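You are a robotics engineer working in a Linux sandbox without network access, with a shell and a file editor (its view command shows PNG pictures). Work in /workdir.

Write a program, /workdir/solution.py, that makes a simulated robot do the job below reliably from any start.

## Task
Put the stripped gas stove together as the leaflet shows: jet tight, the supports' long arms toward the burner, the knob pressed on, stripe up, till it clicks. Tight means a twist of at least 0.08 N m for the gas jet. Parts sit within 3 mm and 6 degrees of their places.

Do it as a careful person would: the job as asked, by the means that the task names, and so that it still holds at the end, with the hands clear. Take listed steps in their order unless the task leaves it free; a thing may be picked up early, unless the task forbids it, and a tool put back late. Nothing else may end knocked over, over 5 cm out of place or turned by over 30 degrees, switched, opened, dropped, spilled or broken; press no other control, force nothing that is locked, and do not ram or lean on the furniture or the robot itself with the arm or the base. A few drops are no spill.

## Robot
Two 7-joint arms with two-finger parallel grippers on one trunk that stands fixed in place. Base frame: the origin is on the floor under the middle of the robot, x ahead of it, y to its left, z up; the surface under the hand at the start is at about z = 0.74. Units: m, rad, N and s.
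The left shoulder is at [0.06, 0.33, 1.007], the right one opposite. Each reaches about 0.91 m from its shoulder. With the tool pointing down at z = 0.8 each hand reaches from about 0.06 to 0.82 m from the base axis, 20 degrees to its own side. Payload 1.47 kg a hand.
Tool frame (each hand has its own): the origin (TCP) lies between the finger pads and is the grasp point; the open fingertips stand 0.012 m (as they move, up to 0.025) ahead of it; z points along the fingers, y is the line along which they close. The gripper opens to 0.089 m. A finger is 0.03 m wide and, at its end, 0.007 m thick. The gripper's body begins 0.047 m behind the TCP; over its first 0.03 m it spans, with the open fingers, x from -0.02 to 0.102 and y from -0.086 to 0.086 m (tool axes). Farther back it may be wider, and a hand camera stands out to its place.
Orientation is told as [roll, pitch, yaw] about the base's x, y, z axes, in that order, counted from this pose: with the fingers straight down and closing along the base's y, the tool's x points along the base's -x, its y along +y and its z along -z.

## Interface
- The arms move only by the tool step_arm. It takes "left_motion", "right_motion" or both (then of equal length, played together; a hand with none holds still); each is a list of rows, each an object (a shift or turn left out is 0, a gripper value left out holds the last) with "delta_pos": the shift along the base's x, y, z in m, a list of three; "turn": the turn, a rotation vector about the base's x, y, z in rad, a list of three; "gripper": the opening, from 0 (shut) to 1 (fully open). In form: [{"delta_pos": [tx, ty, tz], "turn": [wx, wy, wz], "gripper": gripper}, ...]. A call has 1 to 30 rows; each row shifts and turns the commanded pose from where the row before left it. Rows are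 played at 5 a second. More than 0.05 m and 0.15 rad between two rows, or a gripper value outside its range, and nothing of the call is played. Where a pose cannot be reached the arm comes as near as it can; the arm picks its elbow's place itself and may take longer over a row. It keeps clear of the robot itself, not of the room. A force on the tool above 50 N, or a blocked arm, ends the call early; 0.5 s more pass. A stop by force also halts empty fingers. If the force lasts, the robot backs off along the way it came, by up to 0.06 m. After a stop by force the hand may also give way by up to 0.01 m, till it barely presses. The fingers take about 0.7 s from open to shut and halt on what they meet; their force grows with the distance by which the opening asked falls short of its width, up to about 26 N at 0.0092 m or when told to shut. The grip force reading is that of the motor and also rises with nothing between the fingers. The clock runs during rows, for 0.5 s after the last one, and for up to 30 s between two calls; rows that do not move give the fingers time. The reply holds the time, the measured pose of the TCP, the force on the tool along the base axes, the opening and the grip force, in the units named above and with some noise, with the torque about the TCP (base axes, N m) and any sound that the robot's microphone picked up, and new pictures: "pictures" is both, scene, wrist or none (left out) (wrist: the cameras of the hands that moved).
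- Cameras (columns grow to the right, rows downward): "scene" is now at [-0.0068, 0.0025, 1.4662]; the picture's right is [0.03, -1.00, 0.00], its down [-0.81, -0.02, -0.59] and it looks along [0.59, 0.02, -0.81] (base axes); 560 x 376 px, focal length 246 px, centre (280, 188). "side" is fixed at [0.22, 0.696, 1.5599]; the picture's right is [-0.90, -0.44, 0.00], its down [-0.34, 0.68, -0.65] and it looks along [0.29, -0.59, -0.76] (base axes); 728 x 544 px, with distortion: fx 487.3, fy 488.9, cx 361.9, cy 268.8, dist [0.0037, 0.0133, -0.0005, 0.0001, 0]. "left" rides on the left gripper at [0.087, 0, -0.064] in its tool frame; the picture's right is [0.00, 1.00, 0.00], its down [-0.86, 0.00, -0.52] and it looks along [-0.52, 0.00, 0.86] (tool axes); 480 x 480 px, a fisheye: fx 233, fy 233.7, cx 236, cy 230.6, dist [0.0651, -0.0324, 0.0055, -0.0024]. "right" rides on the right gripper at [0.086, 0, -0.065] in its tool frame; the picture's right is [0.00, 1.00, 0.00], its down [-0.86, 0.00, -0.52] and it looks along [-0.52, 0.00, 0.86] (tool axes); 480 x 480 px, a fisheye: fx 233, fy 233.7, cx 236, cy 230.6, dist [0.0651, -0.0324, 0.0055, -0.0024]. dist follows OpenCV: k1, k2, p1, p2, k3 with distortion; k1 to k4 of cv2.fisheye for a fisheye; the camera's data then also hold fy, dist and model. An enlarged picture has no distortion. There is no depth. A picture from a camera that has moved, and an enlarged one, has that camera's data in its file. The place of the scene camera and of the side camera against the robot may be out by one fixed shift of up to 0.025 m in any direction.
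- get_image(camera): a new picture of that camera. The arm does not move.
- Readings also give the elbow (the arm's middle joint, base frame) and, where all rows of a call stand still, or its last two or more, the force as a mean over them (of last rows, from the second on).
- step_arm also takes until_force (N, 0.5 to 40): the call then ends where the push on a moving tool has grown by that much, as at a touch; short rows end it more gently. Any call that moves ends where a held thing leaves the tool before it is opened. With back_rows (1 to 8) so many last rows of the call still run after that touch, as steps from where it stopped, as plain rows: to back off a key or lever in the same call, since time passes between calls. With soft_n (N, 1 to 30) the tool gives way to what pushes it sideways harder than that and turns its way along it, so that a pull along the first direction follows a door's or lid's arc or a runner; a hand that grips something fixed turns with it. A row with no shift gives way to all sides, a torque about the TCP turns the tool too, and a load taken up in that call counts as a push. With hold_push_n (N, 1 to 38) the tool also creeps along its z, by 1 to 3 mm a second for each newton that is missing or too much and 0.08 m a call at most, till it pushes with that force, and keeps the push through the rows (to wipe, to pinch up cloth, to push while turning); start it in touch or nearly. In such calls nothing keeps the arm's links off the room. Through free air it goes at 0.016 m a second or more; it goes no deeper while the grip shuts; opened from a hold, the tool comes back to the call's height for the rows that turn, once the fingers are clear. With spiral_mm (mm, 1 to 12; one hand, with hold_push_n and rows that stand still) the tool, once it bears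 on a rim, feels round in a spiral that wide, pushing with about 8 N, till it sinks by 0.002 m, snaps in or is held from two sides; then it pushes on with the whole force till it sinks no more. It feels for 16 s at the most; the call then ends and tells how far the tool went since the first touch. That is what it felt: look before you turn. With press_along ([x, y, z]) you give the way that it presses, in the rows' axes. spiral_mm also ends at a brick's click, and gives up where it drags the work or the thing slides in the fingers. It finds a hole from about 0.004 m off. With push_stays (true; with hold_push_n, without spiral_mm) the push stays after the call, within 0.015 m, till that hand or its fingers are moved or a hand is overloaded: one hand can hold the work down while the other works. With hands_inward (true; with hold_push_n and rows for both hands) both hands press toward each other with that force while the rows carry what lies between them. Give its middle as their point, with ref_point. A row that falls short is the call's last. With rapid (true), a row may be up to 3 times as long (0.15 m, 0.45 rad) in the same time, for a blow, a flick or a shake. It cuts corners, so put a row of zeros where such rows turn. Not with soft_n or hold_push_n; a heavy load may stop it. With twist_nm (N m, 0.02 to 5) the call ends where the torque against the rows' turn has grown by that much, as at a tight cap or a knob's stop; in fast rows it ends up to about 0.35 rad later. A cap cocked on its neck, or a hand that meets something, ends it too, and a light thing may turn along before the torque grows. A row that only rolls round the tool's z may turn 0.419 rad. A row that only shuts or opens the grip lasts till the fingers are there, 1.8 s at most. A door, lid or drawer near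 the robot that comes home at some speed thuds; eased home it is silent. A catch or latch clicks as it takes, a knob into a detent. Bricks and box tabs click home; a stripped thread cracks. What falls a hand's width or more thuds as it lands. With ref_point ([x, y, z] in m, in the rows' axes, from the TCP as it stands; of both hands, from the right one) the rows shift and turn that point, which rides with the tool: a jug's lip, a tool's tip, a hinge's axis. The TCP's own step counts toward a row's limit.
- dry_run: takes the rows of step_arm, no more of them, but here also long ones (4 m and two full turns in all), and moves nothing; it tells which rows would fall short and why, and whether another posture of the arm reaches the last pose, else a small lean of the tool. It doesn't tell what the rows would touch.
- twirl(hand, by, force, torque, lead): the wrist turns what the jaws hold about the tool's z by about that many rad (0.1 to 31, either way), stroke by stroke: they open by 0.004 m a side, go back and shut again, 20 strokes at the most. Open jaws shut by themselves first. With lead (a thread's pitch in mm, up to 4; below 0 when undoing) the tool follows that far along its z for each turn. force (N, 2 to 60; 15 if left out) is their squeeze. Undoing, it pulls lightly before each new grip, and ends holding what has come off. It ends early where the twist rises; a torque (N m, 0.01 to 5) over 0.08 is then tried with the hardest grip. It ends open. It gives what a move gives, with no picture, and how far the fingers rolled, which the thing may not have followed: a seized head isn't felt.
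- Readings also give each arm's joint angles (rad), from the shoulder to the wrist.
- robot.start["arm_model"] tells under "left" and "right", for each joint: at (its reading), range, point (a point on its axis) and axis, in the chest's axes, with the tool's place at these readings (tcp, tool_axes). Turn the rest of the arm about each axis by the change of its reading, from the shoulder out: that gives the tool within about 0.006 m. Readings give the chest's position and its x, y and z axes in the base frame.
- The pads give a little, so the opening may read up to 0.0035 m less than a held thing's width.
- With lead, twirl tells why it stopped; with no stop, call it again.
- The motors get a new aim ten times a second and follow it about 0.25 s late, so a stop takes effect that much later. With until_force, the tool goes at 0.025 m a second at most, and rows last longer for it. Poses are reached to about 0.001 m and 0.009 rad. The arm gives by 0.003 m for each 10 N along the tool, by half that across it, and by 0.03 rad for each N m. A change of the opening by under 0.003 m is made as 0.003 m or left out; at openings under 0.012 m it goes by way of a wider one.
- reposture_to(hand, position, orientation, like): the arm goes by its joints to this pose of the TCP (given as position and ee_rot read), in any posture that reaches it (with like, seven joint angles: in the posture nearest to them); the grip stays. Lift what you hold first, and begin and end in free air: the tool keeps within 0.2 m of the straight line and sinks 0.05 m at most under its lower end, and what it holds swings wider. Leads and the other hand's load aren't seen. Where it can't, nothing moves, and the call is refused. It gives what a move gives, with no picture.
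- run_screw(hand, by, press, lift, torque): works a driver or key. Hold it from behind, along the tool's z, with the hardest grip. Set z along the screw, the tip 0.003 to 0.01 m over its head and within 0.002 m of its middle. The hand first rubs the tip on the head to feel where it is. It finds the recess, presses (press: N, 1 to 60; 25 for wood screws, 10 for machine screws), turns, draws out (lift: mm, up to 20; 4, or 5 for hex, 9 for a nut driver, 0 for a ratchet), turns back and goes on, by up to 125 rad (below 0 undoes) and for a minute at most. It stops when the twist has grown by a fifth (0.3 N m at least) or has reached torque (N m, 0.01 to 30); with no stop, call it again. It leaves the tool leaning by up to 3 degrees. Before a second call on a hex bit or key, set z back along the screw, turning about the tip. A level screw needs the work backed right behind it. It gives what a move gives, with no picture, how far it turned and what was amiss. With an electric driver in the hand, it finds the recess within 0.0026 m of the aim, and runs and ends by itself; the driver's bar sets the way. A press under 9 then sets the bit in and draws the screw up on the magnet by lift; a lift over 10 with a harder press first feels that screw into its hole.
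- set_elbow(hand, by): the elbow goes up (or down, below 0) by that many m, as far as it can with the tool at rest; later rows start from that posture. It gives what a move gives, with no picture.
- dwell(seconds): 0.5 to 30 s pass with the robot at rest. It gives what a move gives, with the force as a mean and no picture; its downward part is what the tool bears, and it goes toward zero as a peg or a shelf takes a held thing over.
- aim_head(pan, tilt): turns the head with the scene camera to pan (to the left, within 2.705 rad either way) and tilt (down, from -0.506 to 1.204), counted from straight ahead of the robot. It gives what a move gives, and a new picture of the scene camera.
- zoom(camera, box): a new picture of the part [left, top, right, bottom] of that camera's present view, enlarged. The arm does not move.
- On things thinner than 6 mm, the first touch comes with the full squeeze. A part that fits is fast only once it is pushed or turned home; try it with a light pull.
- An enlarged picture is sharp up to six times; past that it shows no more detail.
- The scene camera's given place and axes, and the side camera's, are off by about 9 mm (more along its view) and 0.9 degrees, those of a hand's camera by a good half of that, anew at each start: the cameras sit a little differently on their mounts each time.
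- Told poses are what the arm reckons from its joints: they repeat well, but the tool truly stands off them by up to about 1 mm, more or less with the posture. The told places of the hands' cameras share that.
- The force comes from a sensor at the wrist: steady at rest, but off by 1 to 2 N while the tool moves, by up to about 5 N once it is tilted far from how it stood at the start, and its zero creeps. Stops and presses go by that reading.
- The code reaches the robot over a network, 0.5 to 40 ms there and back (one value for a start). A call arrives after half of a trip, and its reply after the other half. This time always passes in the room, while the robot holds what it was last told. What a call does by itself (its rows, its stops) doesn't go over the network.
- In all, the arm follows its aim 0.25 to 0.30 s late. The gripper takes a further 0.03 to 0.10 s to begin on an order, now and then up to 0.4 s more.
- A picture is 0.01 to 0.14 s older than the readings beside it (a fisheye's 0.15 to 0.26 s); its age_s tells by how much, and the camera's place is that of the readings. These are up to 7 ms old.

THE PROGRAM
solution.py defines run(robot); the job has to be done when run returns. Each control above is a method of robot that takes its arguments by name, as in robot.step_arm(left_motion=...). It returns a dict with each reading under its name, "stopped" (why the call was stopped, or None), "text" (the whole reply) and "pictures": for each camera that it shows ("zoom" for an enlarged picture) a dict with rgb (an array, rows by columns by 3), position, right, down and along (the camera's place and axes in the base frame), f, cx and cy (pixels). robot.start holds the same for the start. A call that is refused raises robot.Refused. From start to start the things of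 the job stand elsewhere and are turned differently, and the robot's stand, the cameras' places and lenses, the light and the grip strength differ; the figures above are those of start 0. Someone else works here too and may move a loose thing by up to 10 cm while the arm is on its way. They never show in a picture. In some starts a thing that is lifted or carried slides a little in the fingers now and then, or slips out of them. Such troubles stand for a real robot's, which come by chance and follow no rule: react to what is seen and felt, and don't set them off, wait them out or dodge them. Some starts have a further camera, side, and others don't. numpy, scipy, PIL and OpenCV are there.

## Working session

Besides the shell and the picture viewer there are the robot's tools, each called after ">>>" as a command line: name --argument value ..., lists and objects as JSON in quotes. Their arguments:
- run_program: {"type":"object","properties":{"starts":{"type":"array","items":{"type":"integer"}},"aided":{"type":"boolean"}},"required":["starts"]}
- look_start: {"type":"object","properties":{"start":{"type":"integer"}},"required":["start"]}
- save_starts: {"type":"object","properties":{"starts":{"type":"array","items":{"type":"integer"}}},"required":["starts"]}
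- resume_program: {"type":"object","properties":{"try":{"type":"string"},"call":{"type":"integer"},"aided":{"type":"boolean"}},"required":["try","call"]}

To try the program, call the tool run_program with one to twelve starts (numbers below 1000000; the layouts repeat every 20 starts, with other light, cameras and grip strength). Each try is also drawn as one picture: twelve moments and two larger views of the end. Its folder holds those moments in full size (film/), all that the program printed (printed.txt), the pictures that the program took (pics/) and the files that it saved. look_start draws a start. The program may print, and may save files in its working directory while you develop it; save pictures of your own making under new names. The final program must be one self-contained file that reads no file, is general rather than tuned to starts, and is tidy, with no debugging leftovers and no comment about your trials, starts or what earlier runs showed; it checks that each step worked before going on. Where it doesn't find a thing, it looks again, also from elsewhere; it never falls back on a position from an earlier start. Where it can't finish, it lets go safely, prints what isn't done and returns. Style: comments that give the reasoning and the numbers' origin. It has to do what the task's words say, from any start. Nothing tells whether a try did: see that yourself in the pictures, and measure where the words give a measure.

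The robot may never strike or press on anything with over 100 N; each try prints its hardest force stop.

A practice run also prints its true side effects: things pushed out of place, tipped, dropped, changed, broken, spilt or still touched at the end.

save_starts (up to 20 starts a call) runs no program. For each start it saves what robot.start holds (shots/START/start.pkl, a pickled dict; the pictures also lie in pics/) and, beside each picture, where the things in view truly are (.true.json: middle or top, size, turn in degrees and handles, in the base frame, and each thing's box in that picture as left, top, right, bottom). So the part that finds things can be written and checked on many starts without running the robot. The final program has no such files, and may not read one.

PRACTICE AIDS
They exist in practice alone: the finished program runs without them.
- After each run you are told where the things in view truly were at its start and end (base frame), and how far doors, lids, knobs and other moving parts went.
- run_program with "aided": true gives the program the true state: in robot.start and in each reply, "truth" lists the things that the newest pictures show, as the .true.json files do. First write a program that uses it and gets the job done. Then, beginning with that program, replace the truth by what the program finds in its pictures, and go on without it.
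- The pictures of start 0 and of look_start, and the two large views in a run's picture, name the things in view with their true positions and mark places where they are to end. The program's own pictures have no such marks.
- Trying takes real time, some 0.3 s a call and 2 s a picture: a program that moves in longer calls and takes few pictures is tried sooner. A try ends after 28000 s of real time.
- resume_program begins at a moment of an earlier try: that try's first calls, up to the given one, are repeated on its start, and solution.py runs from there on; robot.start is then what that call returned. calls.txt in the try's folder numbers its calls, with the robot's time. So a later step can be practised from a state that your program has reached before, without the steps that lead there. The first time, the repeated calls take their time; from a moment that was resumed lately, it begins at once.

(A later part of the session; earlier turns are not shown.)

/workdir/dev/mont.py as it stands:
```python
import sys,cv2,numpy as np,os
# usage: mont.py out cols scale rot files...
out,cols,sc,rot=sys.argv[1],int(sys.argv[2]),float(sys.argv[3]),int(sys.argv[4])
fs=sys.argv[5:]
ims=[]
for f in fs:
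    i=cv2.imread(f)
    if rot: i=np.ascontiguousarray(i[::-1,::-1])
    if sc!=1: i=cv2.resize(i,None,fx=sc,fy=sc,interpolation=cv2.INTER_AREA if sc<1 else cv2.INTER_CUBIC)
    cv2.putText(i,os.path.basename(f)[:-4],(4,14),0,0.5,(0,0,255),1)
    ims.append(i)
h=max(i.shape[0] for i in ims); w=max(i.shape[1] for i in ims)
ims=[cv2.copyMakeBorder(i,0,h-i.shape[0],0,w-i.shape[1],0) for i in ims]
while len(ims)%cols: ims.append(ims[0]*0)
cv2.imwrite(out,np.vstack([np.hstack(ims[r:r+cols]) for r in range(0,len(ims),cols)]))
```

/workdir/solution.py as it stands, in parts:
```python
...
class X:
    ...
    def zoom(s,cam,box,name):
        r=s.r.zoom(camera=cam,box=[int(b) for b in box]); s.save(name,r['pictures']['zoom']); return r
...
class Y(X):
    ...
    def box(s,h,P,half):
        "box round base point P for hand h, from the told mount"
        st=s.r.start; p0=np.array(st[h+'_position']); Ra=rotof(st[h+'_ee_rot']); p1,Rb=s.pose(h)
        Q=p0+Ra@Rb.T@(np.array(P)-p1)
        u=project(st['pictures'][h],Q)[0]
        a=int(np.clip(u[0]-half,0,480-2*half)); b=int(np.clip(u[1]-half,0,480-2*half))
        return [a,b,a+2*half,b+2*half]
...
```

```bash
cd /workdir; export OMP_NUM_THREADS=1; python - <<'E'
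import pickle,numpy as np
st=pickle.load(open('shots/0/start.pkl','rb'))
print([k for k in st])
import pprint; pprint.pprint(st['arm_model'],width=200,compact=True)
st=pickle.load(open('runs/007_start8/start.pkl','rb'))
pprint.pprint(st['truth'][:14],width=250,compact=True)
print(st['text'][:200])
E
python dev/mont.py view/m.png 4 0.7 0 shots/{0,4,5,6,10,12,13,16,18,19,7,9}/pics/000_scene.png
```

```text
['stopped', 'text', 'time', 'left_position', 'left_ee_rot', 'left_wrist_force', 'left_moment', 'left_opening', 'left_gripper_force', 'left_joint angles', 'left_elbow', 'right_position', 'right_ee_rot', 'right_wrist_force', 'right_moment', 'right_opening', 'right_gripper_force', 'right_joint angles', 'right_elbow', 'chest position', 'chest axes', 'head pan, tilt', 'pictures', 'arm_model']
{'left': {'at': [0.5798, -0.19373, 0.09564, 1.94569, 0.0178, 1.38858, -2.47051],
          'axis': [[0.0, 0.0, -1.0], [0.5478, 0.8366, 0.0], [0.161, -0.1054, -0.9813], [0.6237, 0.7815, 0.0184], [-0.7707, 0.6109, 0.1811], [0.6213, 0.7836, 0.0008], [-0.0005, -0.0006, 1.0]],
          'point': [[0.06, 0.33, 0.0], [0.06, 0.33, 0.0], [0.0128, 0.3609, 0.2875], [0.053, 0.3286, 0.2976], [0.3271, 0.1095, 0.3118], [0.3271, 0.1095, 0.3118], [0.3867, 0.0624, 0.2148]],
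          'range': [[-3.05433, 3.05433], [-2.02458, 2.05949], [-3.05433, 3.05433], [-0.05236, 3.15905], [-3.05433, 3.05433], [-1.65806, 3.10669], [-3.05433, 3.05433]],
          'slides': [False, False, False, False, False, False, False],
          'tcp': [0.3867, 0.0625, 0.065],
          'tool_axes': [[-1.0, -0.0007, -0.0005], [-0.0007, 1.0, 0.0006], [0.0005, 0.0006, -1.0]]},
 'right': {'at': [1.3282, -0.69464, -0.7463, 2.13768, -0.44942, 1.55422, -2.42479],
           'axis': [[0.0, 0.0, 1.0], [-0.9707, 0.2402, 0.0], [-0.1537, -0.6214, 0.7683], [-0.5875, 0.6827, 0.4346], [0.7528, 0.6581, -0.0162], [-0.6582, 0.7529, 0.0001], [0.0002, 0.0003, -1.0]],
           'point': [[0.06, -0.33, 0.0], [0.06, -0.33, 0.0], [0.015, -0.5121, 0.2251], [0.0567, -0.4919, 0.2498], [0.3375, -0.2911, 0.314], [0.3375, -0.2911, 0.314], [0.3948, -0.241, 0.2171]],
           'range': [[-3.05433, 3.05433], [-2.02458, 2.05949], [-3.05433, 3.05433], [-0.05236, 3.15905], [-3.05433, 3.05433], [-1.65806, 3.10669], [-3.05433, 3.05433]],
           'slides': [False, False, False, False, False, False, False],
           'tcp': [0.3948, -0.241, 0.0673],
           'tool_axes': [[-1.0, -0.0017, -0.0002], [-0.0017, 1.0, 0.0003], [0.0002, 0.0003, -1.0]]}}
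[{'centre': [0.481, 0.14, 0.779], 'foot_top_z': [0.74, 0.818], 'name': 'stripped gas stove', 'size': [0.335, 0.277, 0.078], 'tilt': 0, 'yaw': -90.0},
 {'centre': [0.333, 0.395, 0.78], 'foot_top_z': [0.748, 0.813], 'name': 'spark igniter', 'size': [0.012, 0.012, 0.065], 'tilt': 0, 'yaw': -88.0},
 {'centre': [0.551, 0.458, 0.754], 'foot_top_z': [0.74, 0.767], 'name': 'drip pan', 'size': [0.22, 0.22, 0.028], 'tilt': 0, 'yaw': -86.0},
 {'centre': [0.497, -0.333, 0.766], 'foot_top_z': [0.74, 0.791], 'name': 'burner cup', 'size': [0.054, 0.054, 0.051], 'tilt': 0, 'yaw': -23.0},
 {'centre': [0.329, 0.53, 0.756], 'foot_top_z': [0.748, 0.764], 'name': 'burner crown', 'size': [0.056, 0.056, 0.016], 'tilt': 0, 'yaw': -88.0},
 {'centre': [0.378, -0.311, 0.748], 'foot_top_z': [0.74, 0.757], 'name': 'burner cap', 'size': [0.058, 0.058, 0.017], 'tilt': 0, 'yaw': 163.0},
 {'centre': [0.521, -0.107, 0.753], 'foot_top_z': [0.74, 0.766], 'name': 'canister bay cover', 'size': [0.07, 0.261, 0.026], 'tilt': 0, 'yaw': -90.0},
 {'centre': [0.524, -0.204, 0.775], 'foot_top_z': [0.748, 0.803], 'name': 'pan support', 'size': [0.078, 0.004, 0.055], 'tilt': 0, 'yaw': -99.0},
 {'centre': [0.564, -0.21, 0.775], 'foot_top_z': [0.748, 0.803], 'name': 'pan support', 'size': [0.078, 0.004, 0.055], 'tilt': 0, 'yaw': -99.0},
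 {'centre': [0.603, -0.217, 0.775], 'foot_top_z': [0.748, 0.803], 'name': 'pan support', 'size': [0.078, 0.004, 0.055], 'tilt': 0, 'yaw': -99.0},
 {'centre': [0.643, -0.223, 0.775], 'foot_top_z': [0.748, 0.803], 'name': 'pan support', 'size': [0.078, 0.004, 0.055], 'tilt': 0, 'yaw': -99.0},
 {'centre': [0.331, 0.445, 0.757], 'foot_top_z': [0.748, 0.766], 'name': 'gas jet', 'size': [0.015, 0.015, 0.018], 'tilt': 0, 'yaw': -88.0},
 {'centre': [0.309, -0.116, 0.768], 'foot_top_z': [0.749, 0.788], 'name': 'gas knob', 'size': [0.039, 0.039, 0.029], 'tilt': 90, 'yaw': -86.0},
 {'centre': [0.583, -0.22, 0.751], 'foot_top_z': [0.74, 0.762], 'name': 'support rack', 'size': [0.07, 0.156, 0.022], 'tilt': 0, 'yaw': -99.0}]
time: 0.0
left_position: [0.3841, 0.0755, 1.0768]
left_ee_rot: [0.0, 0.0, 0.0]
left_wrist_force: [0.0, 0.0, 0.0]
left_moment: [0.0, 0.0, 0.0]
left_opening: 0.0887
left_gripper_force: 0.2
left_joint an
```

View /workdir/view/m.png

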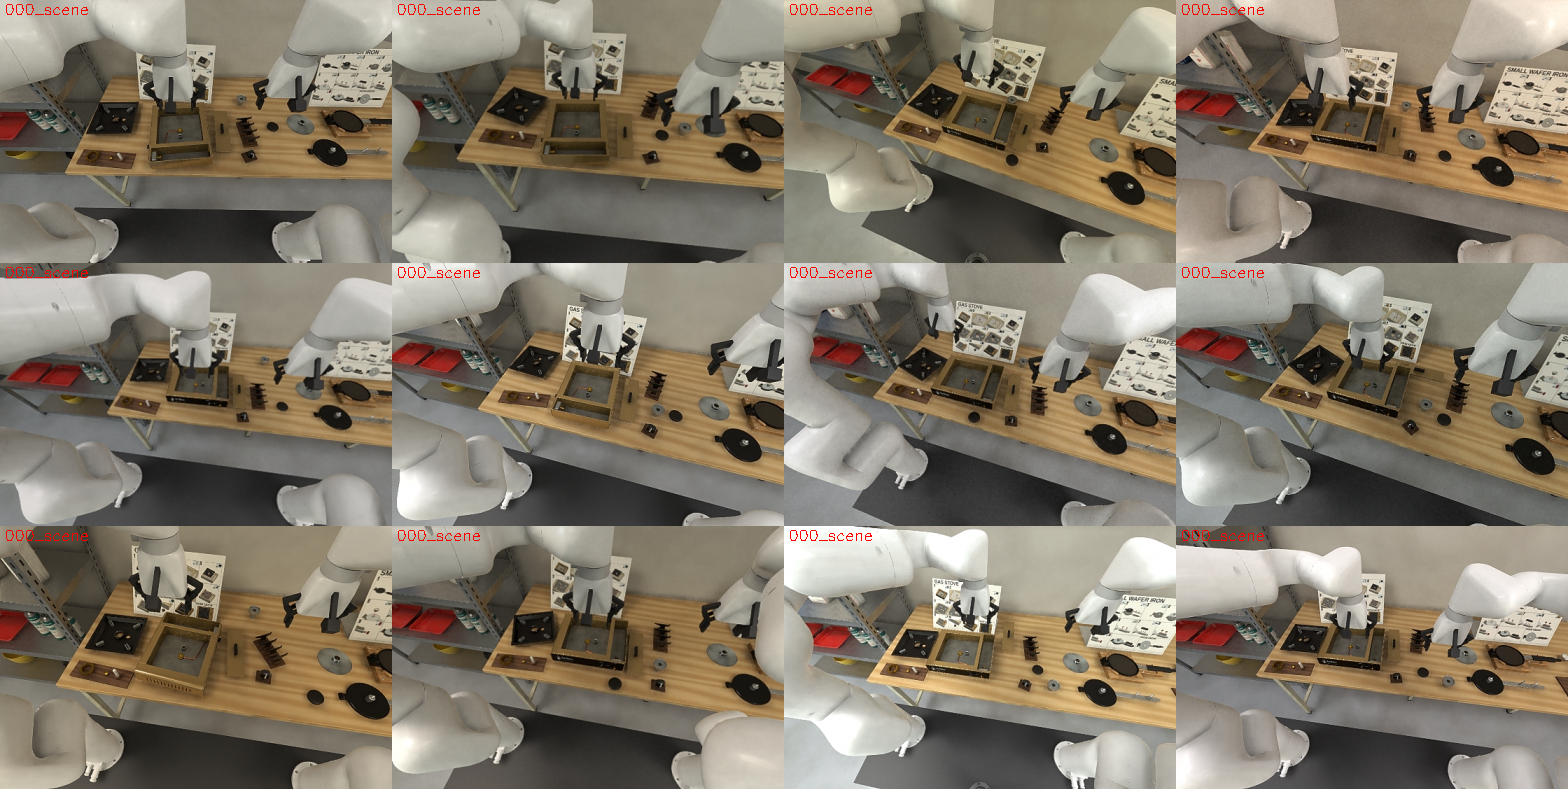

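```bash
mkdir -p /workdir/src; cd /workdir; cat > src/a_geom.py <<'E'
import math

import cv2
import numpy as np
from scipy.optimize import least_squares
from scipy.spatial.transform import Rotation

MM = 0.001
X, Y, Z = np.eye(3)


# ---------------------------------------------------------------------------
# Frames: a pose is a 4 x 4 matrix, in metres.
# ---------------------------------------------------------------------------

def frame(rotation=None, origin=(0, 0, 0)):
    pose = np.eye(4)
    if rotation is not None:
        pose[:3, :3] = rotation
    pose[:3, 3] = origin
    return pose


def shift(x=0.0, y=0.0, z=0.0):
    return frame(origin=(x, y, z))


def turn(vector):
    return frame(Rotation.from_rotvec(vector).as_matrix())


def flat(x, y, z, yaw=0.0):
    """The pose of something that stands upright."""
    return shift(x, y, z) @ turn(Z * yaw)


def inverse(pose):
    return frame(pose[:3, :3].T, -pose[:3, :3].T @ pose[:3, 3])


def apply(pose, points):
    return np.asarray(points) @ pose[:3, :3].T + pose[:3, 3]


def moved(pose, by):
    """The pose shifted along the base's axes."""
    return frame(origin=by) @ pose


def unit(vectors):
    return vectors / np.maximum(np.linalg.norm(vectors, axis=-1, keepdims=True), 1e-12)


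def wrap(angle):
    return (angle + math.pi) % math.tau - math.pi


def yaw_of(pose):
    return math.atan2(pose[1, 0], pose[0, 0])


def turn_between(a, b):
    """The rotation vector, in base axes, that takes pose a to pose b."""
    return Rotation.from_matrix(b[:3, :3] @ a[:3, :3].T).as_rotvec()


def gap(a, b):
    """Distance and angle between two poses."""
    return np.linalg.norm(a[:3, 3] - b[:3, 3]), np.linalg.norm(turn_between(a, b))


def angle_between(a, b):
    return math.acos(np.clip(unit(a) @ unit(b), -1, 1))


def between(a, b, steps, spin=0):
    """Poses along the straight line from a to b; spin adds whole turns about the vertical."""
    swing = b[:3, :3] @ a[:3, :3].T
    yaw = math.atan2(swing[1, 0] - swing[0, 1], swing[0, 0] + swing[1, 1])
    rest = turn_between(a, turn(-Z * yaw) @ b)
    poses = []
    for s in steps:
        pose = turn(Z * (yaw + spin * math.tau) * s) @ turn(rest * s) @ a
        pose[:3, 3] = a[:3, 3] * (1 - s) + b[:3, 3] * s
        poses.append(pose)
    return poses


DOWN = frame(np.diag([-1.0, 1.0, -1.0]))  # the tool at roll = pitch = yaw = 0


# ---------------------------------------------------------------------------
# Kinematics, from the arm model that the robot gives at the start.
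# ---------------------------------------------------------------------------

class Chain:
    def __init__(self, start, side):
        model = start["arm_model"][side]
        chest = frame(np.transpose(start["chest axes"]), start["chest position"])
        self.rest = np.array(model["at"])
        self.low, self.high = np.transpose(model["range"])
        self.axes = unit(np.array(model["axis"]) @ chest[:3, :3].T)
        self.points = apply(chest, model["point"])
        self.tool = chest @ frame(np.transpose(model["tool_axes"]), model["tcp"])
        self.shoulder = self.points[0]

    def forward(self, q):
        """Tool poses, joint axes and joint points for n postures."""
        link = np.tile(np.eye(4), (len(q), 1, 1))
        axes, points = [], []
        for axis, point, angle in zip(self.axes, self.points, (q - self.rest).T):
            axes.append(link[:, :3, :3] @ axis)
            points.append(link[:, :3, :3] @ point + link[:, :3, 3])
            step = np.tile(np.eye(4), (len(q), 1, 1))
            step[:, :3, :3] = Rotation.from_rotvec(angle[:, None] * axis).as_matrix()
            step[:, :3, 3] = point - step[:, :3, :3] @ point
            link = link @ step
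        return link @ self.tool, np.stack(axes, 1), np.stack(points, 1)

    def solve(self, poses):
        """Elbow-up postures for these tool poses, and whether each is in comfortable reach."""
        poses = np.asarray(poses)
        aim = poses[:, :3, 3] - 0.2 * poses[:, :3, 2] - self.shoulder
        q = np.tile([0, 0.3, 0, 1.8, 0, 1.5, 0], (len(poses), 1)).astype(float)
        q[:, 0] = np.arctan2(aim[:, 1], aim[:, 0]) * self.axes[0, 2]
        for step in range(30):
            tool, axes, points = self.forward(q)
            spin = Rotation.from_matrix(poses[:, :3, :3] @ tool[:, :3, :3].transpose(0, 2, 1))
            if step == 0:
                # Start the last joint on the side of its 350 degree range that the pose needs.
                quat = spin.as_quat()
                q[:, 6] = wrap(2 * np.arctan2((quat[:, :3] * axes[:, 6]).sum(1), quat[:, 3]))
                continue
            error = np.hstack([poses[:, :3, 3] - tool[:, :3, 3], 0.3 * spin.as_rotvec()])
            jacobian = np.concatenate([np.cross(axes, tool[:, None, :3, 3] - points), 0.3 * axes], 2)
            # The spare freedom keeps the elbow up (joint 3 at zero), and swings it
            # aside only where the last joint would come near its stop.
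            over = q[:, 6] - np.clip(q[:, 6], -2.55, 2.55)
            weight = np.full(q.shape, 0.02)
            weight[:, 2], weight[:, 6] = 0.05, 0.02 + 1.0 * (over != 0)
            wish = np.zeros_like(q)
            wish[:, 2], wish[:, 6] = -0.03 * q[:, 2], -over
            normal = jacobian @ jacobian.transpose(0, 2, 1) + 0.01 * weight[:, None] * np.eye(7)
            pull = (jacobian @ error[..., None])[..., 0] + 0.01 * wish * (step < 24)
            change = np.linalg.solve(normal, pull[..., None])[..., 0]
            q += change / np.maximum(1, np.abs(change).max(1, keepdims=True) / 0.4)
        inside = ((q > self.low + 0.25) & (q < self.high - 0.25)).all(1)
        return q, inside & (np.linalg.norm(error, axis=1) < MM) & (q[:, 3] > 0.7)
E
cat > dev/t_ik.py <<'E'
exec(open('/workdir/src/a_geom.py').read())
import pickle,time
np.set_printoptions(suppress=True,linewidth=200,precision=2)
st=pickle.load(open('/workdir/shots/14/start.pkl','rb'))
for side in ('left','right'):
    c=Chain(st,side); s=1 if side=='left' else -1
    print(c.rest)
    for r in (0.25,0.35,0.5,0.65,0.70,0.72,0.74):
        P=[flat(0.06+r,s*0.33,0.8,a)@DOWN for a in (0.01,-0.2,0.4,0.8,3)]
        t=time.time(); q,ok=c.solve(P); print(side,r,ok,'%.3f'%(time.time()-t)); print(q[[0,4]])
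    P=[flat(0.5,0,0.8,a)@DOWN for a in np.arange(1000)]
    t=time.time(); q,ok=c.solve(P); print(ok.mean(),time.time()-t)
E
OMP_NUM_THREADS=1 python dev/t_ik.py
```

```text
[ 0.66 -0.25 -0.01  1.96 -0.    1.43 -2.49]
left 0.25 [False False False False False] 0.009
[[ 0.76 -0.62 -0.95  2.96 -0.78  0.74 -2.6 ]
 [ 0.   -0.43 -0.    3.01 -0.    0.56 -0.14]]
left 0.35 [ True  True  True  True  True] 0.008
[[ 1.42 -0.47 -1.5   2.62 -0.77  0.71 -2.57]
 [ 0.   -0.06  0.    2.67 -0.    0.53 -0.14]]
left 0.5 [ True  True  True  True  True] 0.008
[[-0.99  0.67  1.07  2.07 -0.78  0.88 -2.6 ]
 [ 0.    0.35  0.    2.12  0.    0.68 -0.14]]
left 0.65 [ True  True  True  True  True] 0.008
[[-0.65  1.15  1.11  1.3  -1.02  1.28 -2.66]
 [ 0.    0.8   0.    1.36  0.    0.98 -0.14]]
left 0.7 [ True  True  True  True  True] 0.008
[[-0.45  1.35  1.22  0.87 -1.17  1.46 -2.77]
 [ 0.    1.04  0.    0.94  0.    1.16 -0.14]]
left 0.72 [False False False False False] 0.008
[[-0.28  1.44  1.3   0.55 -1.27  1.54 -2.88]
 [ 0.    1.22  0.    0.61  0.    1.31 -0.14]]
left 0.74 [False False False False False] 0.008
[[-0.17  1.46  1.24  0.37 -1.22  1.53 -2.96]
 [ 0.    1.23 -0.    0.6   0.    1.31 -0.14]]
1.0 0.141801118850708
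[-1.04 -0.64  0.81  2.25  0.46  1.39  2.71]
right 0.25 [False False False False False] 0.008
[[-0.76 -0.62  0.95  2.96  0.78  0.74  2.6 ]
 [-0.   -0.43 -0.    3.01 -0.    0.56  0.14]]
right 0.35 [ True  True  True  True  True] 0.008
[[-1.42 -0.47  1.5   2.62  0.77  0.71  2.57]
 [-0.   -0.06 -0.    2.67 -0.    0.53  0.14]]
right 0.5 [ True  True  True  True  True] 0.008
[[ 0.99  0.67 -1.07  2.07  0.78  0.88  2.6 ]
 [-0.    0.35 -0.    2.12 -0.    0.68  0.14]]
right 0.65 [ True  True  True  True  True] 0.008
[[ 0.65  1.15 -1.1   1.3   1.02  1.28  2.66]
 [-0.    0.8  -0.    1.37 -0.    0.98  0.14]]
right 0.7 [ True  True  True  True  True] 0.008
[[ 0.45  1.34 -1.22  0.88  1.17  1.46  2.77]
 [-0.    1.03  0.    0.94 -0.    1.16  0.14]]
right 0.72 [False False False False False] 0.008
[[ 0.28  1.43 -1.29  0.55  1.26  1.54  2.88]
 [-0.    1.21  0.    0.62 -0.    1.31  0.14]]
right 0.74 [False False False False False] 0.008
[[ 0.17  1.46 -1.23  0.37  1.22  1.53  2.96]
 [-0.    1.23  0.    0.6  -0.    1.31  0.14]]
1.0 0.13946199417114258
```

```bash
cd /workdir; export OMP_NUM_THREADS=1; python - <<'E'
import re,numpy as np
cur=None;D={}
for l in open('truth_all.txt'):
    if l.startswith('=='): cur=int(l.split()[1]); D[cur]=[]; continue
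    m=re.match(r'\s*(.*?) \[(.*?)\] \[(.*?)\] (\S+)',l); D[cur].append((m[1],eval('['+m[2]+']'),float(m[4])))
for s,L in D.items():
    g=lambda n:[(np.array(c),y) for k,c,y in L if k==n]
    rl=lambda c:np.hypot(c[0]-0.06,c[1]-0.33); rr=lambda c:np.hypot(c[0]-0.06,c[1]+0.33)
    o='%2d '%s
    for n,f in (('gas jet',rl),('spark igniter',rl),('burner crown',rl),('drip pan',rl),('burner cup',rr),('burner cap',rr),('gas knob',rr),('canister bay cover',rr),('stripped gas stove',rr),('stripped gas stove',rl),('support rack',rr),('support rack',rl)):
        x=g(n); o+=' %s=%s'%(n.split()[-1][:4],'%.2f'%f(x[0][0]) if x else ' -- ')
    print(o, g('stripped gas stove')[0], g('drip pan')[0][1])
E
```

```text
 0  jet=0.31 igni=0.30 crow=0.34 pan=0.55 cup=0.68 cap=0.51 knob=0.34 cove=0.52 stov=0.60 stov=0.50 rack=0.47 rack=0.74 (array([0.498, 0.086, 0.779]), -174.0) -88.0
 1  jet=0.31 igni=0.28 crow=0.36 pan=0.48 cup=0.53 cap=0.31 knob=0.30 cove=0.52 stov=0.67 stov=0.44 rack= --  rack= --  (array([0.481, 0.19 , 0.779]), -90.0) -90.0
 2  jet=0.31 igni=0.29 crow=0.37 pan=0.58 cup=0.56 cap=0.44 knob=0.30 cove=0.53 stov=0.67 stov=0.44 rack=0.45 rack=0.65 (array([0.481, 0.19 , 0.779]), -90.0) 85.0
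 3  jet=0.34 igni=0.33 crow=0.37 pan=0.55 cup=0.64 cap=0.38 knob=0.40 cove=0.57 stov=0.67 stov=0.51 rack=0.55 rack=0.78 (array([0.531, 0.14 , 0.779]), -90.0) -95.0
 4  jet=0.47 igni=0.46 crow=0.50 pan=0.68 cup=0.57 cap=0.55 knob=0.43 cove=0.59 stov=0.70 stov=0.56 rack= --  rack= --  (array([0.581, 0.136, 0.779]), -175.0) -109.0
 5  jet=0.29 igni=0.28 crow=0.34 pan=0.51 cup=0.73 cap=0.41 knob=0.42 cove=0.54 stov=0.67 stov=0.44 rack=0.58 rack=0.76 (array([0.481, 0.19 , 0.779]), -90.0) -10.0
 6  jet=0.37 igni=0.34 crow=0.42 pan=0.57 cup=0.73 cap=0.40 knob=0.43 cove=0.59 stov=0.74 stov=0.48 rack= --  rack= --  (array([0.531, 0.24 , 0.779]), -90.0) -80.0
 7  jet=0.31 igni=0.29 crow=0.35 pan=0.50 cup=0.30 cap=0.41 knob=0.33 cove=0.69 stov=0.67 stov=0.44 rack=0.55 rack=0.75 (array([0.481, 0.19 , 0.779]), -90.0) -88.0
 8  jet=0.29 igni=0.28 crow=0.34 pan=0.51 cup=0.44 cap=0.32 knob=0.33 cove=0.51 stov=0.63 stov=0.46 rack=0.53 rack=0.76 (array([0.481, 0.14 , 0.779]), -90.0) -86.0
 9  jet=0.39 igni=0.37 crow=0.43 pan=0.59 cup=0.36 cap=0.44 knob=0.45 cove=0.67 stov=0.74 stov=0.54 rack=0.65 rack=0.81 (array([0.581, 0.19 , 0.779]), -90.0) 91.0
10  jet=0.36 igni=0.35 crow=0.40 pan=0.63 cup=0.78 cap=0.44 knob=0.38 cove=0.56 stov=0.67 stov=0.57 rack=0.50 rack=0.76 (array([0.581, 0.09 , 0.779]), -90.0) -85.0
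11  jet=0.30 igni=0.27 crow=0.36 pan=0.51 cup=0.50 cap=0.28 knob=0.34 cove=0.53 stov=0.68 stov=0.38 rack=0.50 rack=0.65 (array([0.431, 0.24 , 0.779]), -90.0) 4.0
12  jet=0.37 igni=0.37 crow=0.40 pan=0.64 cup=0.45 cap=0.44 knob=0.37 cove=0.56 stov=0.67 stov=0.48 rack=0.61 rack=0.77 (array([0.513, 0.166, 0.779]), -180.0) -6.0
13  jet=0.37 igni=0.35 crow=0.42 pan=0.59 cup=0.78 cap=0.56 knob=0.43 cove=0.60 stov=0.74 stov=0.48 rack=0.51 rack=0.67 (array([0.531, 0.24 , 0.779]), -90.0) -108.0
14  jet=0.33 igni=0.32 crow=0.37 pan=0.57 cup=0.32 cap=0.55 knob=0.35 cove=0.54 stov=0.67 stov=0.51 rack=0.53 rack=0.77 (array([0.531, 0.14 , 0.779]), -90.0) -174.0
15  jet=0.28 igni=0.25 crow=0.33 pan=0.45 cup=0.29 cap=0.24 knob=0.33 cove=0.53 stov=0.64 stov=0.40 rack=0.52 rack=0.73 (array([0.431, 0.19 , 0.779]), -90.0) -172.0
16  jet=0.35 igni=0.34 crow=0.40 pan=0.56 cup=0.50 cap=0.44 knob=0.43 cove=0.74 stov=0.70 stov=0.49 rack=0.56 rack=0.78 (array([0.531, 0.19 , 0.779]), -90.0) 158.0
17  jet=0.35 igni=0.34 crow=0.38 pan=0.56 cup=0.63 cap=0.40 knob=0.38 cove=0.54 stov=0.67 stov=0.51 rack= --  rack= --  (array([0.531, 0.14 , 0.779]), -90.0) -173.0
18  jet=0.28 igni=0.26 crow=0.33 pan=0.49 cup=0.72 cap=0.30 knob=0.37 cove=0.53 stov=0.62 stov=0.45 rack=0.49 rack=0.73 (array([0.466, 0.141, 0.779]), -7.0) -90.0
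19  jet=0.32 igni=0.32 crow=0.34 pan=0.53 cup=0.40 cap=0.40 knob=0.31 cove=0.51 stov=0.63 stov=0.53 rack=0.58 rack=0.82 (array([0.531, 0.09 , 0.779]), -90.0) -70.0
```

```bash
cd /workdir; python - <<'E'
s=open('src/a_geom.py').read()
s=s.replace("np.clip(q[:, 6], -2.55, 2.55)","np.clip(q[:, 6], -2.68, 2.68)")
s=s.replace("""        inside = ((q > self.low + 0.25) & (q < self.high - 0.25)).all(1)
""","""        margin = [0.25, 0.25, 0.25, 0.08, 0.25, 0.25, 0.25]
        inside = ((q > self.low + margin) & (q < self.high - margin)).all(1)
""")
s+='''

# ---------------------------------------------------------------------------
# Room for the hand: things are blocks, the hand and forearm a cloud of balls.
# ---------------------------------------------------------------------------

class Block:
    """An upright box in a thing's frame, from limits in mm; round makes it a cylinder."""

    def __init__(self, xs, ys, zs, round=False, pose=None):
        limits = np.array([xs, ys, zs]) * MM
        self.pose = (np.eye(4) if pose is None else pose) @ frame(origin=limits.mean(1))
        self.half = np.abs(limits[:, 1] - limits[:, 0]) / 2
        self.corner = self.half[:2].min() if round else 0.0

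    def at(self, pose):
        block = copy.copy(self)
        block.pose = pose @ self.pose
        return block

    def distance(self, points):
        out = np.abs((points - self.pose[:3, 3]) @ self.pose[:3, :3]) - self.half
        x, y = out[..., 0] + self.corner, out[..., 1] + self.corner
        side = np.hypot(np.maximum(x, 0), np.maximum(y, 0)) + np.minimum(np.maximum(x, y), 0) - self.corner
        top = out[..., 2]
        return np.hypot(np.maximum(side, 0), np.maximum(top, 0)) + np.minimum(np.maximum(side, top), 0)

    def balls(self, pitch):
        """Points on its faces, as balls of no radius."""
        ticks = [np.linspace(-1, 1, 1 + math.ceil(2 * h / pitch)) for h in self.half]
        grid = np.stack(np.meshgrid(*ticks), -1).reshape(-1, 3)
        grid = grid[np.abs(grid).max(1) == 1]
        if self.corner:
            grid[:, :2] /= np.maximum(1, np.hypot(grid[:, 0], grid[:, 1]))[:, None]
        return np.c_[apply(self.pose, grid * self.half), np.zeros(len(grid))]

    def hides(self, eye, points, margin):
        """Whether the lines of sight from the eye to the points pass through the box."""
        start = (eye - self.pose[:3, 3]) @ self.pose[:3, :3]
        way = (points - eye) @ self.pose[:3, :3] + 1e-9
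        near, far = (-self.half - margin - start) / way, (self.half + margin - start) / way
        enter, leave = np.minimum(near, far).max(-1), np.maximum(near, far).min(-1)
        return (enter < leave) & (enter < 1) & (leave > 0)


def cylinder(radius, zs, x=0.0, y=0.0):
    return Block((x - radius, x + radius), (y - radius, y + radius), zs, round=True)


OPEN = 88.8 * MM


def tip_lead(opening):
    """How far the fingertips stand ahead of the TCP: they swing on 55 mm links, which
    gives the stated 12 mm when open and 25 mm at the most."""
    return math.sqrt((55 * MM) ** 2 - (opening / 2 - 8.9 * MM) ** 2) - 30 * MM


def finger_blocks(opening):
    """Plates, their ribs and the knuckles, in the tool's frame."""
    h, tip = opening / 2 / MM, tip_lead(opening) / MM
    blocks = []
    for s in (-1, 1):
        blocks += [Block((-15, 15), (s * h, s * (h + 7)), (tip - 44, tip)),
                   Block((-8, 8), (s * h, s * (h + 14)), (tip - 44, tip - 15)),
                   Block((-19, 19), (s * (h + 1), s * (h + 24)), (tip - 62, tip - 42)),
                   Block((-20, 20), (s * (h / 2), s * (h + 42)), (-80, tip - 60))]
    return blocks


BODY = [Block((-20, 102), (-45, 45), (-77, -47)), Block((-45, 102), (-55, 55), (-125, -70))]


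def hand_balls(opening):
    """The gripper with its camera and wrist, in the tool's frame."""
    fingers = [block.balls(5 * MM if i % 4 < 2 else 12 * MM) for i, block in enumerate(finger_blocks(opening))]
    wrist = [(0, 0, z, 0.055) for z in np.arange(-0.13, -0.3, -0.03)]
    return np.vstack(fingers + [block.balls(25 * MM) for block in BODY] + [wrist])


def clearance(balls, blocks):
    """The least distance between the blocks and each of n clouds of balls (x, y, z, radius)."""
    least = np.full(len(balls), 0.1)
    low, high = balls[..., :3].min(1) - 0.1, balls[..., :3].max(1) + 0.1
    for block in blocks:
        reach = np.abs(block.pose[:3, :3]) @ block.half
        near = ((block.pose[:3, 3] + reach > low) & (block.pose[:3, 3] - reach < high)).all(1)
        if near.any():
            distance = block.distance(balls[near, :, :3]) - balls[near, :, 3]
            least[near] = np.minimum(least[near], distance.min(1))
    return least


def carried(poses, balls):
    """The cloud of balls at each of n poses."""
    poses = np.asarray(poses)
    points = balls[:, :3] @ poses[:, :3, :3].transpose(0, 2, 1) + poses[:, None, :3, 3]
    return np.concatenate([points, np.broadcast_to(balls[:, 3:], (*points.shape[:2], 1))], 2)
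'''
s=s.replace("import math\n","import copy\nimport math\n",1)
open('src/a_geom.py','w').write(s)
E
cat > src/c_arm.py <<'E'


# ---------------------------------------------------------------------------
# One arm: its readings, its moves and its camera.
# ---------------------------------------------------------------------------

class Arm:
    def __init__(self, robot, side):
        self.robot, self.side = robot, side
        self.chain = Chain(robot.start, side)
        self.lens = robot.start["pictures"][side]
        self.mount = MOUNT
        self.aim = None
        self.read(robot.start)

    def read(self, reply):
        def get(name):
            return np.array(reply[f"{self.side}_{name}"], float)

        self.pose = frame(Rotation.from_euler("xyz", get("ee_rot")).as_matrix(), get("position")) @ DOWN
        self.joints, self.opening = get("joint angles"), float(get("opening"))
        self.force, self.moment = get("wrist_force"), get("moment")
        self.reply = reply
        # Rows count from the commanded pose, which the joints' steps miss by about
        # 0.5 mm. After a stop the command lies wherever the tool has come to rest.
        if self.aim is None or reply["stopped"] or np.any(np.array(gap(self.aim, self.pose)) > (2 * MM, 0.02)):
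            self.aim = self.pose
        return reply

    def play(self, poses, opening=None, **options):
        """Go through these poses, one a row; returns why it was stopped, or None."""
        for first in range(0, len(poses), 30):
            rows = []
            for pose in poses[first:first + 30]:
                rows.append({"delta_pos": (pose[:3, 3] - self.aim[:3, 3]).tolist(),
                             "turn": turn_between(self.aim, pose).tolist()})
                self.aim = pose
            if opening is not None:
                rows[0]["gripper"] = float(np.clip(opening / OPEN, 0, 1))
            if self.read(self.robot.step_arm(**{f"{self.side}_motion": rows}, **options))["stopped"]:
                return self.reply["stopped"]
        return None

    def move(self, goal, opening=None, spin=0, stride=30 * MM, **options):
        """A straight move that eases in and out; its longest row is 1.5 strides."""
        distance, angle = gap(self.aim, goal)
        if spin:
            angle += math.tau - 2 * abs(turn_between(self.aim, goal)[2])
        s = np.linspace(0, 1, 1 + max(1, math.ceil(max(distance / stride, angle / 0.09))))[1:]
        return self.play(between(self.aim, goal, s * s * (3 - 2 * s), spin), opening, **options)

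    def rest(self, seconds=0.5):
        self.read(self.robot.dwell(seconds=seconds))

    def grip(self, opening):
        self.read(self.robot.step_arm(**{f"{self.side}_motion": [{"gripper": float(np.clip(opening / OPEN, 0, 1))}]}))

    def reposture(self, goal, like):
        angles = Rotation.from_matrix((goal @ DOWN)[:3, :3]).as_euler("xyz")
        self.aim = goal
        self.read(self.robot.reposture_to(hand=self.side, position=goal[:3, 3].tolist(),
                                          orientation=angles.tolist(), like=[float(a) for a in like]))

    def room(self, poses, balls, blocks):
        """Postures for the poses, and the room that hand and forearm have there (-1: out of reach)."""
        poses = np.asarray(poses)
        q, reached = self.chain.solve(poses)
        room = np.full(len(poses), -1.0)
        if reached.any():
            joints = self.chain.forward(q[reached])[2]
            s = np.linspace(0, 1, 8)[:, None]
            forearm = joints[:, None, 3] * s + joints[:, None, 5] * (1 - s)
            forearm = np.concatenate([forearm, np.full((len(forearm), 8, 1), 0.065)], 2)
            room[reached] = clearance(np.concatenate([carried(poses[reached], balls), forearm], 1), blocks)
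        return q, room
E
cat > dev/x2.py <<'E'
import pickle,time
np.set_printoptions(suppress=True,linewidth=200,precision=3)
MOUNT=frame(Rotation.from_matrix(np.array([[0,1,0],[-0.8560,0,-0.5170],[-0.5170,0,0.8560]]).T).as_matrix(),(0.0863,0,-0.0654))
def truth(reply):
    T={}
    for t in reply['truth']: T.setdefault(t['name'],[]).append(t)
    return T
def fishproj(L,q):
    r=np.hypot(q[0],q[1]); th=np.arctan2(r,q[2]); k=L['dist']
    m=th*(1+k[0]*th**2+k[1]*th**4+k[2]*th**6+k[3]*th**8)/max(r,1e-12)
    return np.array([L['cx']+L['f']*q[0]*m,L['cy']+L['fy']*q[1]*m])
def keep(a,pic,name):
    import json
    cv2.imwrite(name+'.png',pic['rgb'][...,::-1])
    d={k:(v.tolist() if hasattr(v,'tolist') else v) for k,v in pic.items() if k!='rgb'}
    d['hand']=a.side; d['read']={k:v for k,v in a.reply.items() if k.startswith(a.side)}
    json.dump(d,open(name+'.json','w'))
def shot(a,P,radius,name):
    q=apply(inverse(a.pose@MOUNT),P); u=fishproj(a.lens,q); half=int(np.clip(233*radius/np.linalg.norm(q),40,200))
    x,y=(int(np.clip(v-half,0,480-2*half)) for v in u)
    keep(a,a.robot.zoom(camera=a.side,box=[x,y,x+2*half,y+2*half])['pictures']['zoom'],name)
def fingers(a,tag):
    for nm,b in (('a',[85,265,185,365]),('b',[295,265,395,365])):
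        keep(a,a.robot.zoom(camera=a.side,box=b)['pictures']['zoom'],'fin_%s_%s_%s'%(a.side,tag,nm))
def full(a,name): keep(a,a.robot.get_image(camera=a.side)['pictures'][a.side],name)
def xgo(a,goal,blocks,balls=None,say=False):
    "checked straight move, else over a high point"
    balls=hand_balls(a.opening) if balls is None else balls
    qg,rg=a.room([goal],balls,blocks)
    if rg[0]<0.01: return False
    for spin in (0,1,-1):
        P=between(a.aim,goal,np.linspace(0,1,40),spin); q,r=a.room(P,balls,blocks)
        q7=np.r_[a.joints[6],q[:,6]]
        if r[1:].min()>0.008 and np.abs(np.diff(q7)).max()<1:
            a.move(goal,spin=spin)
            if a.reply['stopped'] or gap(a.pose,goal)[0]>0.003 or say: print('xgo',a.reply['stopped'],gap(a.pose,goal),a.joints,qg[0])
            return True
    return False
def home(a,p=None,yaw=None):
    s=1 if a.side=='left' else -1
    g=flat(*(p or (0.38,s*0.42,1.08)),s*math.pi if yaw is None else yaw)@DOWN
    q,ok=a.chain.solve([g]); t=a.reply['time']; j=a.joints
    a.reposture(g,q[0]); print('home',a.side,j,'->',a.joints,q[0],'%.1fs'%(a.reply['time']-t),gap(a.pose,g),a.reply['stopped'])
def lookpose(P,dist,yaw,pitch,du=0,dv=0):
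    R=(turn(Z*yaw)@turn(Y*pitch)@DOWN); ray=MOUNT[:3,:3]@unit(np.array([du,dv,1.]))
    return frame(R[:3,:3],np.array(P)-R[:3,:3]@(MOUNT[:3,3]+ray*dist))
def world(T):
    s=T['stripped gas stove'][0]; S=flat(*s['centre'][:2],0,math.radians(s['yaw']))
    B=[Block((-170,170),(-150,140),(740,820),pose=S),Block((100,1200),(-1500,1000),(600,815)),Block((150,400),(-240,240),(740,1010),pose=flat(*s['centre'][:2],0)),Block((700,1200),(-1200,-380),(740,1010))]
    return S,B
E
cat > dev/e6.py <<'E'
def run(robot):
    pickle.dump(dict(robot.start),open('start.pkl','wb'))
    T=truth(robot.start); S,B=world(T); rng=np.random.default_rng(1)
    L,R=Arm(robot,'left'),Arm(robot,'right')
    c=lambda n,i=0: np.array(T[n][i]['centre'])
    R.move(flat(0.38,-0.42,1.1)@DOWN); L.move(flat(0.38,0.42,1.1)@DOWN)
    home(R); home(L)
    def views(a,P,n,name,radii,dist=(0.15,0.3),pitch=(-0.3,0.6),yaws=(-3.14,3.14),off=0.4):
        k=0
        for yaw in np.sort(rng.uniform(*yaws,n)):
            for tries in range(25):
                g=lookpose(P,rng.uniform(*dist),yaw,rng.uniform(*pitch),rng.uniform(-off,off),rng.uniform(-1.3*off,0.15))
                if xgo(a,g,B):
                    a.rest()
                    for i,r in enumerate(radii): shot(a,P,r,'%s%d_%02d'%(name,i,k))
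                    if k%8==3: fingers(a,name+'%02d'%k)
                    k+=1; break
                yaw+=rng.normal()*0.05*(tries>8)
        print(name,k,a.joints)
    stud=apply(S,[-0.021,0.0058,0.775])
    views(L,apply(S,[0,0.0058,0.775]),36,'st',(0.04,0.16))
    def up(a):
        g=a.aim.copy(); g[2,3]=1.05; 
        sh=a.chain.shoulder; d=g[:2,3]-sh[:2]; g[:2,3]=sh[:2]+d*min(1,0.45/np.linalg.norm(d)); a.move(g)
    up(L); home(L)
    views(L,c('drip pan'),14,'pan',(0.05,0.16),dist=(0.17,0.28),off=0.25); up(L); home(L)
    views(L,c('gas jet'),8,'jet',(0.02,),dist=(0.16,0.22),pitch=(-0.5,0.5),off=0.2)
    views(L,c('spark igniter'),8,'ign',(0.04,),dist=(0.16,0.22),pitch=(-0.5,0.5),off=0.2)
    views(L,c('burner crown'),8,'crown',(0.035,),dist=(0.16,0.22),pitch=(-0.5,0.5),off=0.2)
    up(L); home(L)
    views(R,c('burner cup'),12,'cup',(0.04,),dist=(0.16,0.24),pitch=(-0.6,0.6),off=0.2); up(R); home(R)
    views(R,c('burner cap'),10,'cap',(0.04,),dist=(0.16,0.24),pitch=(-0.7,0.5),off=0.2); up(R); home(R)
    views(R,c('gas knob'),12,'knob',(0.035,),dist=(0.16,0.24),pitch=(-0.7,0.6),off=0.2); up(R); home(R)
    views(R,c('canister bay cover'),10,'cov',(0.04,0.15),dist=(0.16,0.28),pitch=(-0.5,0.6),off=0.2); up(R); home(R)
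    views(R,c('pan support',1),14,'sup',(0.05,0.12),dist=(0.16,0.24),pitch=(-0.6,0.6),off=0.2); up(R); home(R)
    views(R,apply(S,[0.13,0,0.8]),10,'bay',(0.16,),dist=(0.2,0.3),pitch=(-0.3,0.6),off=0.2); up(R); home(R)
    y=yaw_of(S)+math.pi/2
    views(R,apply(S,[0.11,-0.14,0.78]),12,'stem',(0.06,),dist=(0.16,0.22),pitch=(-0.7,0.1),yaws=(y-0.9,y+0.6),off=0.2); up(R); home(R)
E
cat src/a_geom.py dev/x2.py src/c_arm.py dev/e6.py > solution.py; python -c "import solution"
```

```text
(no output)
```

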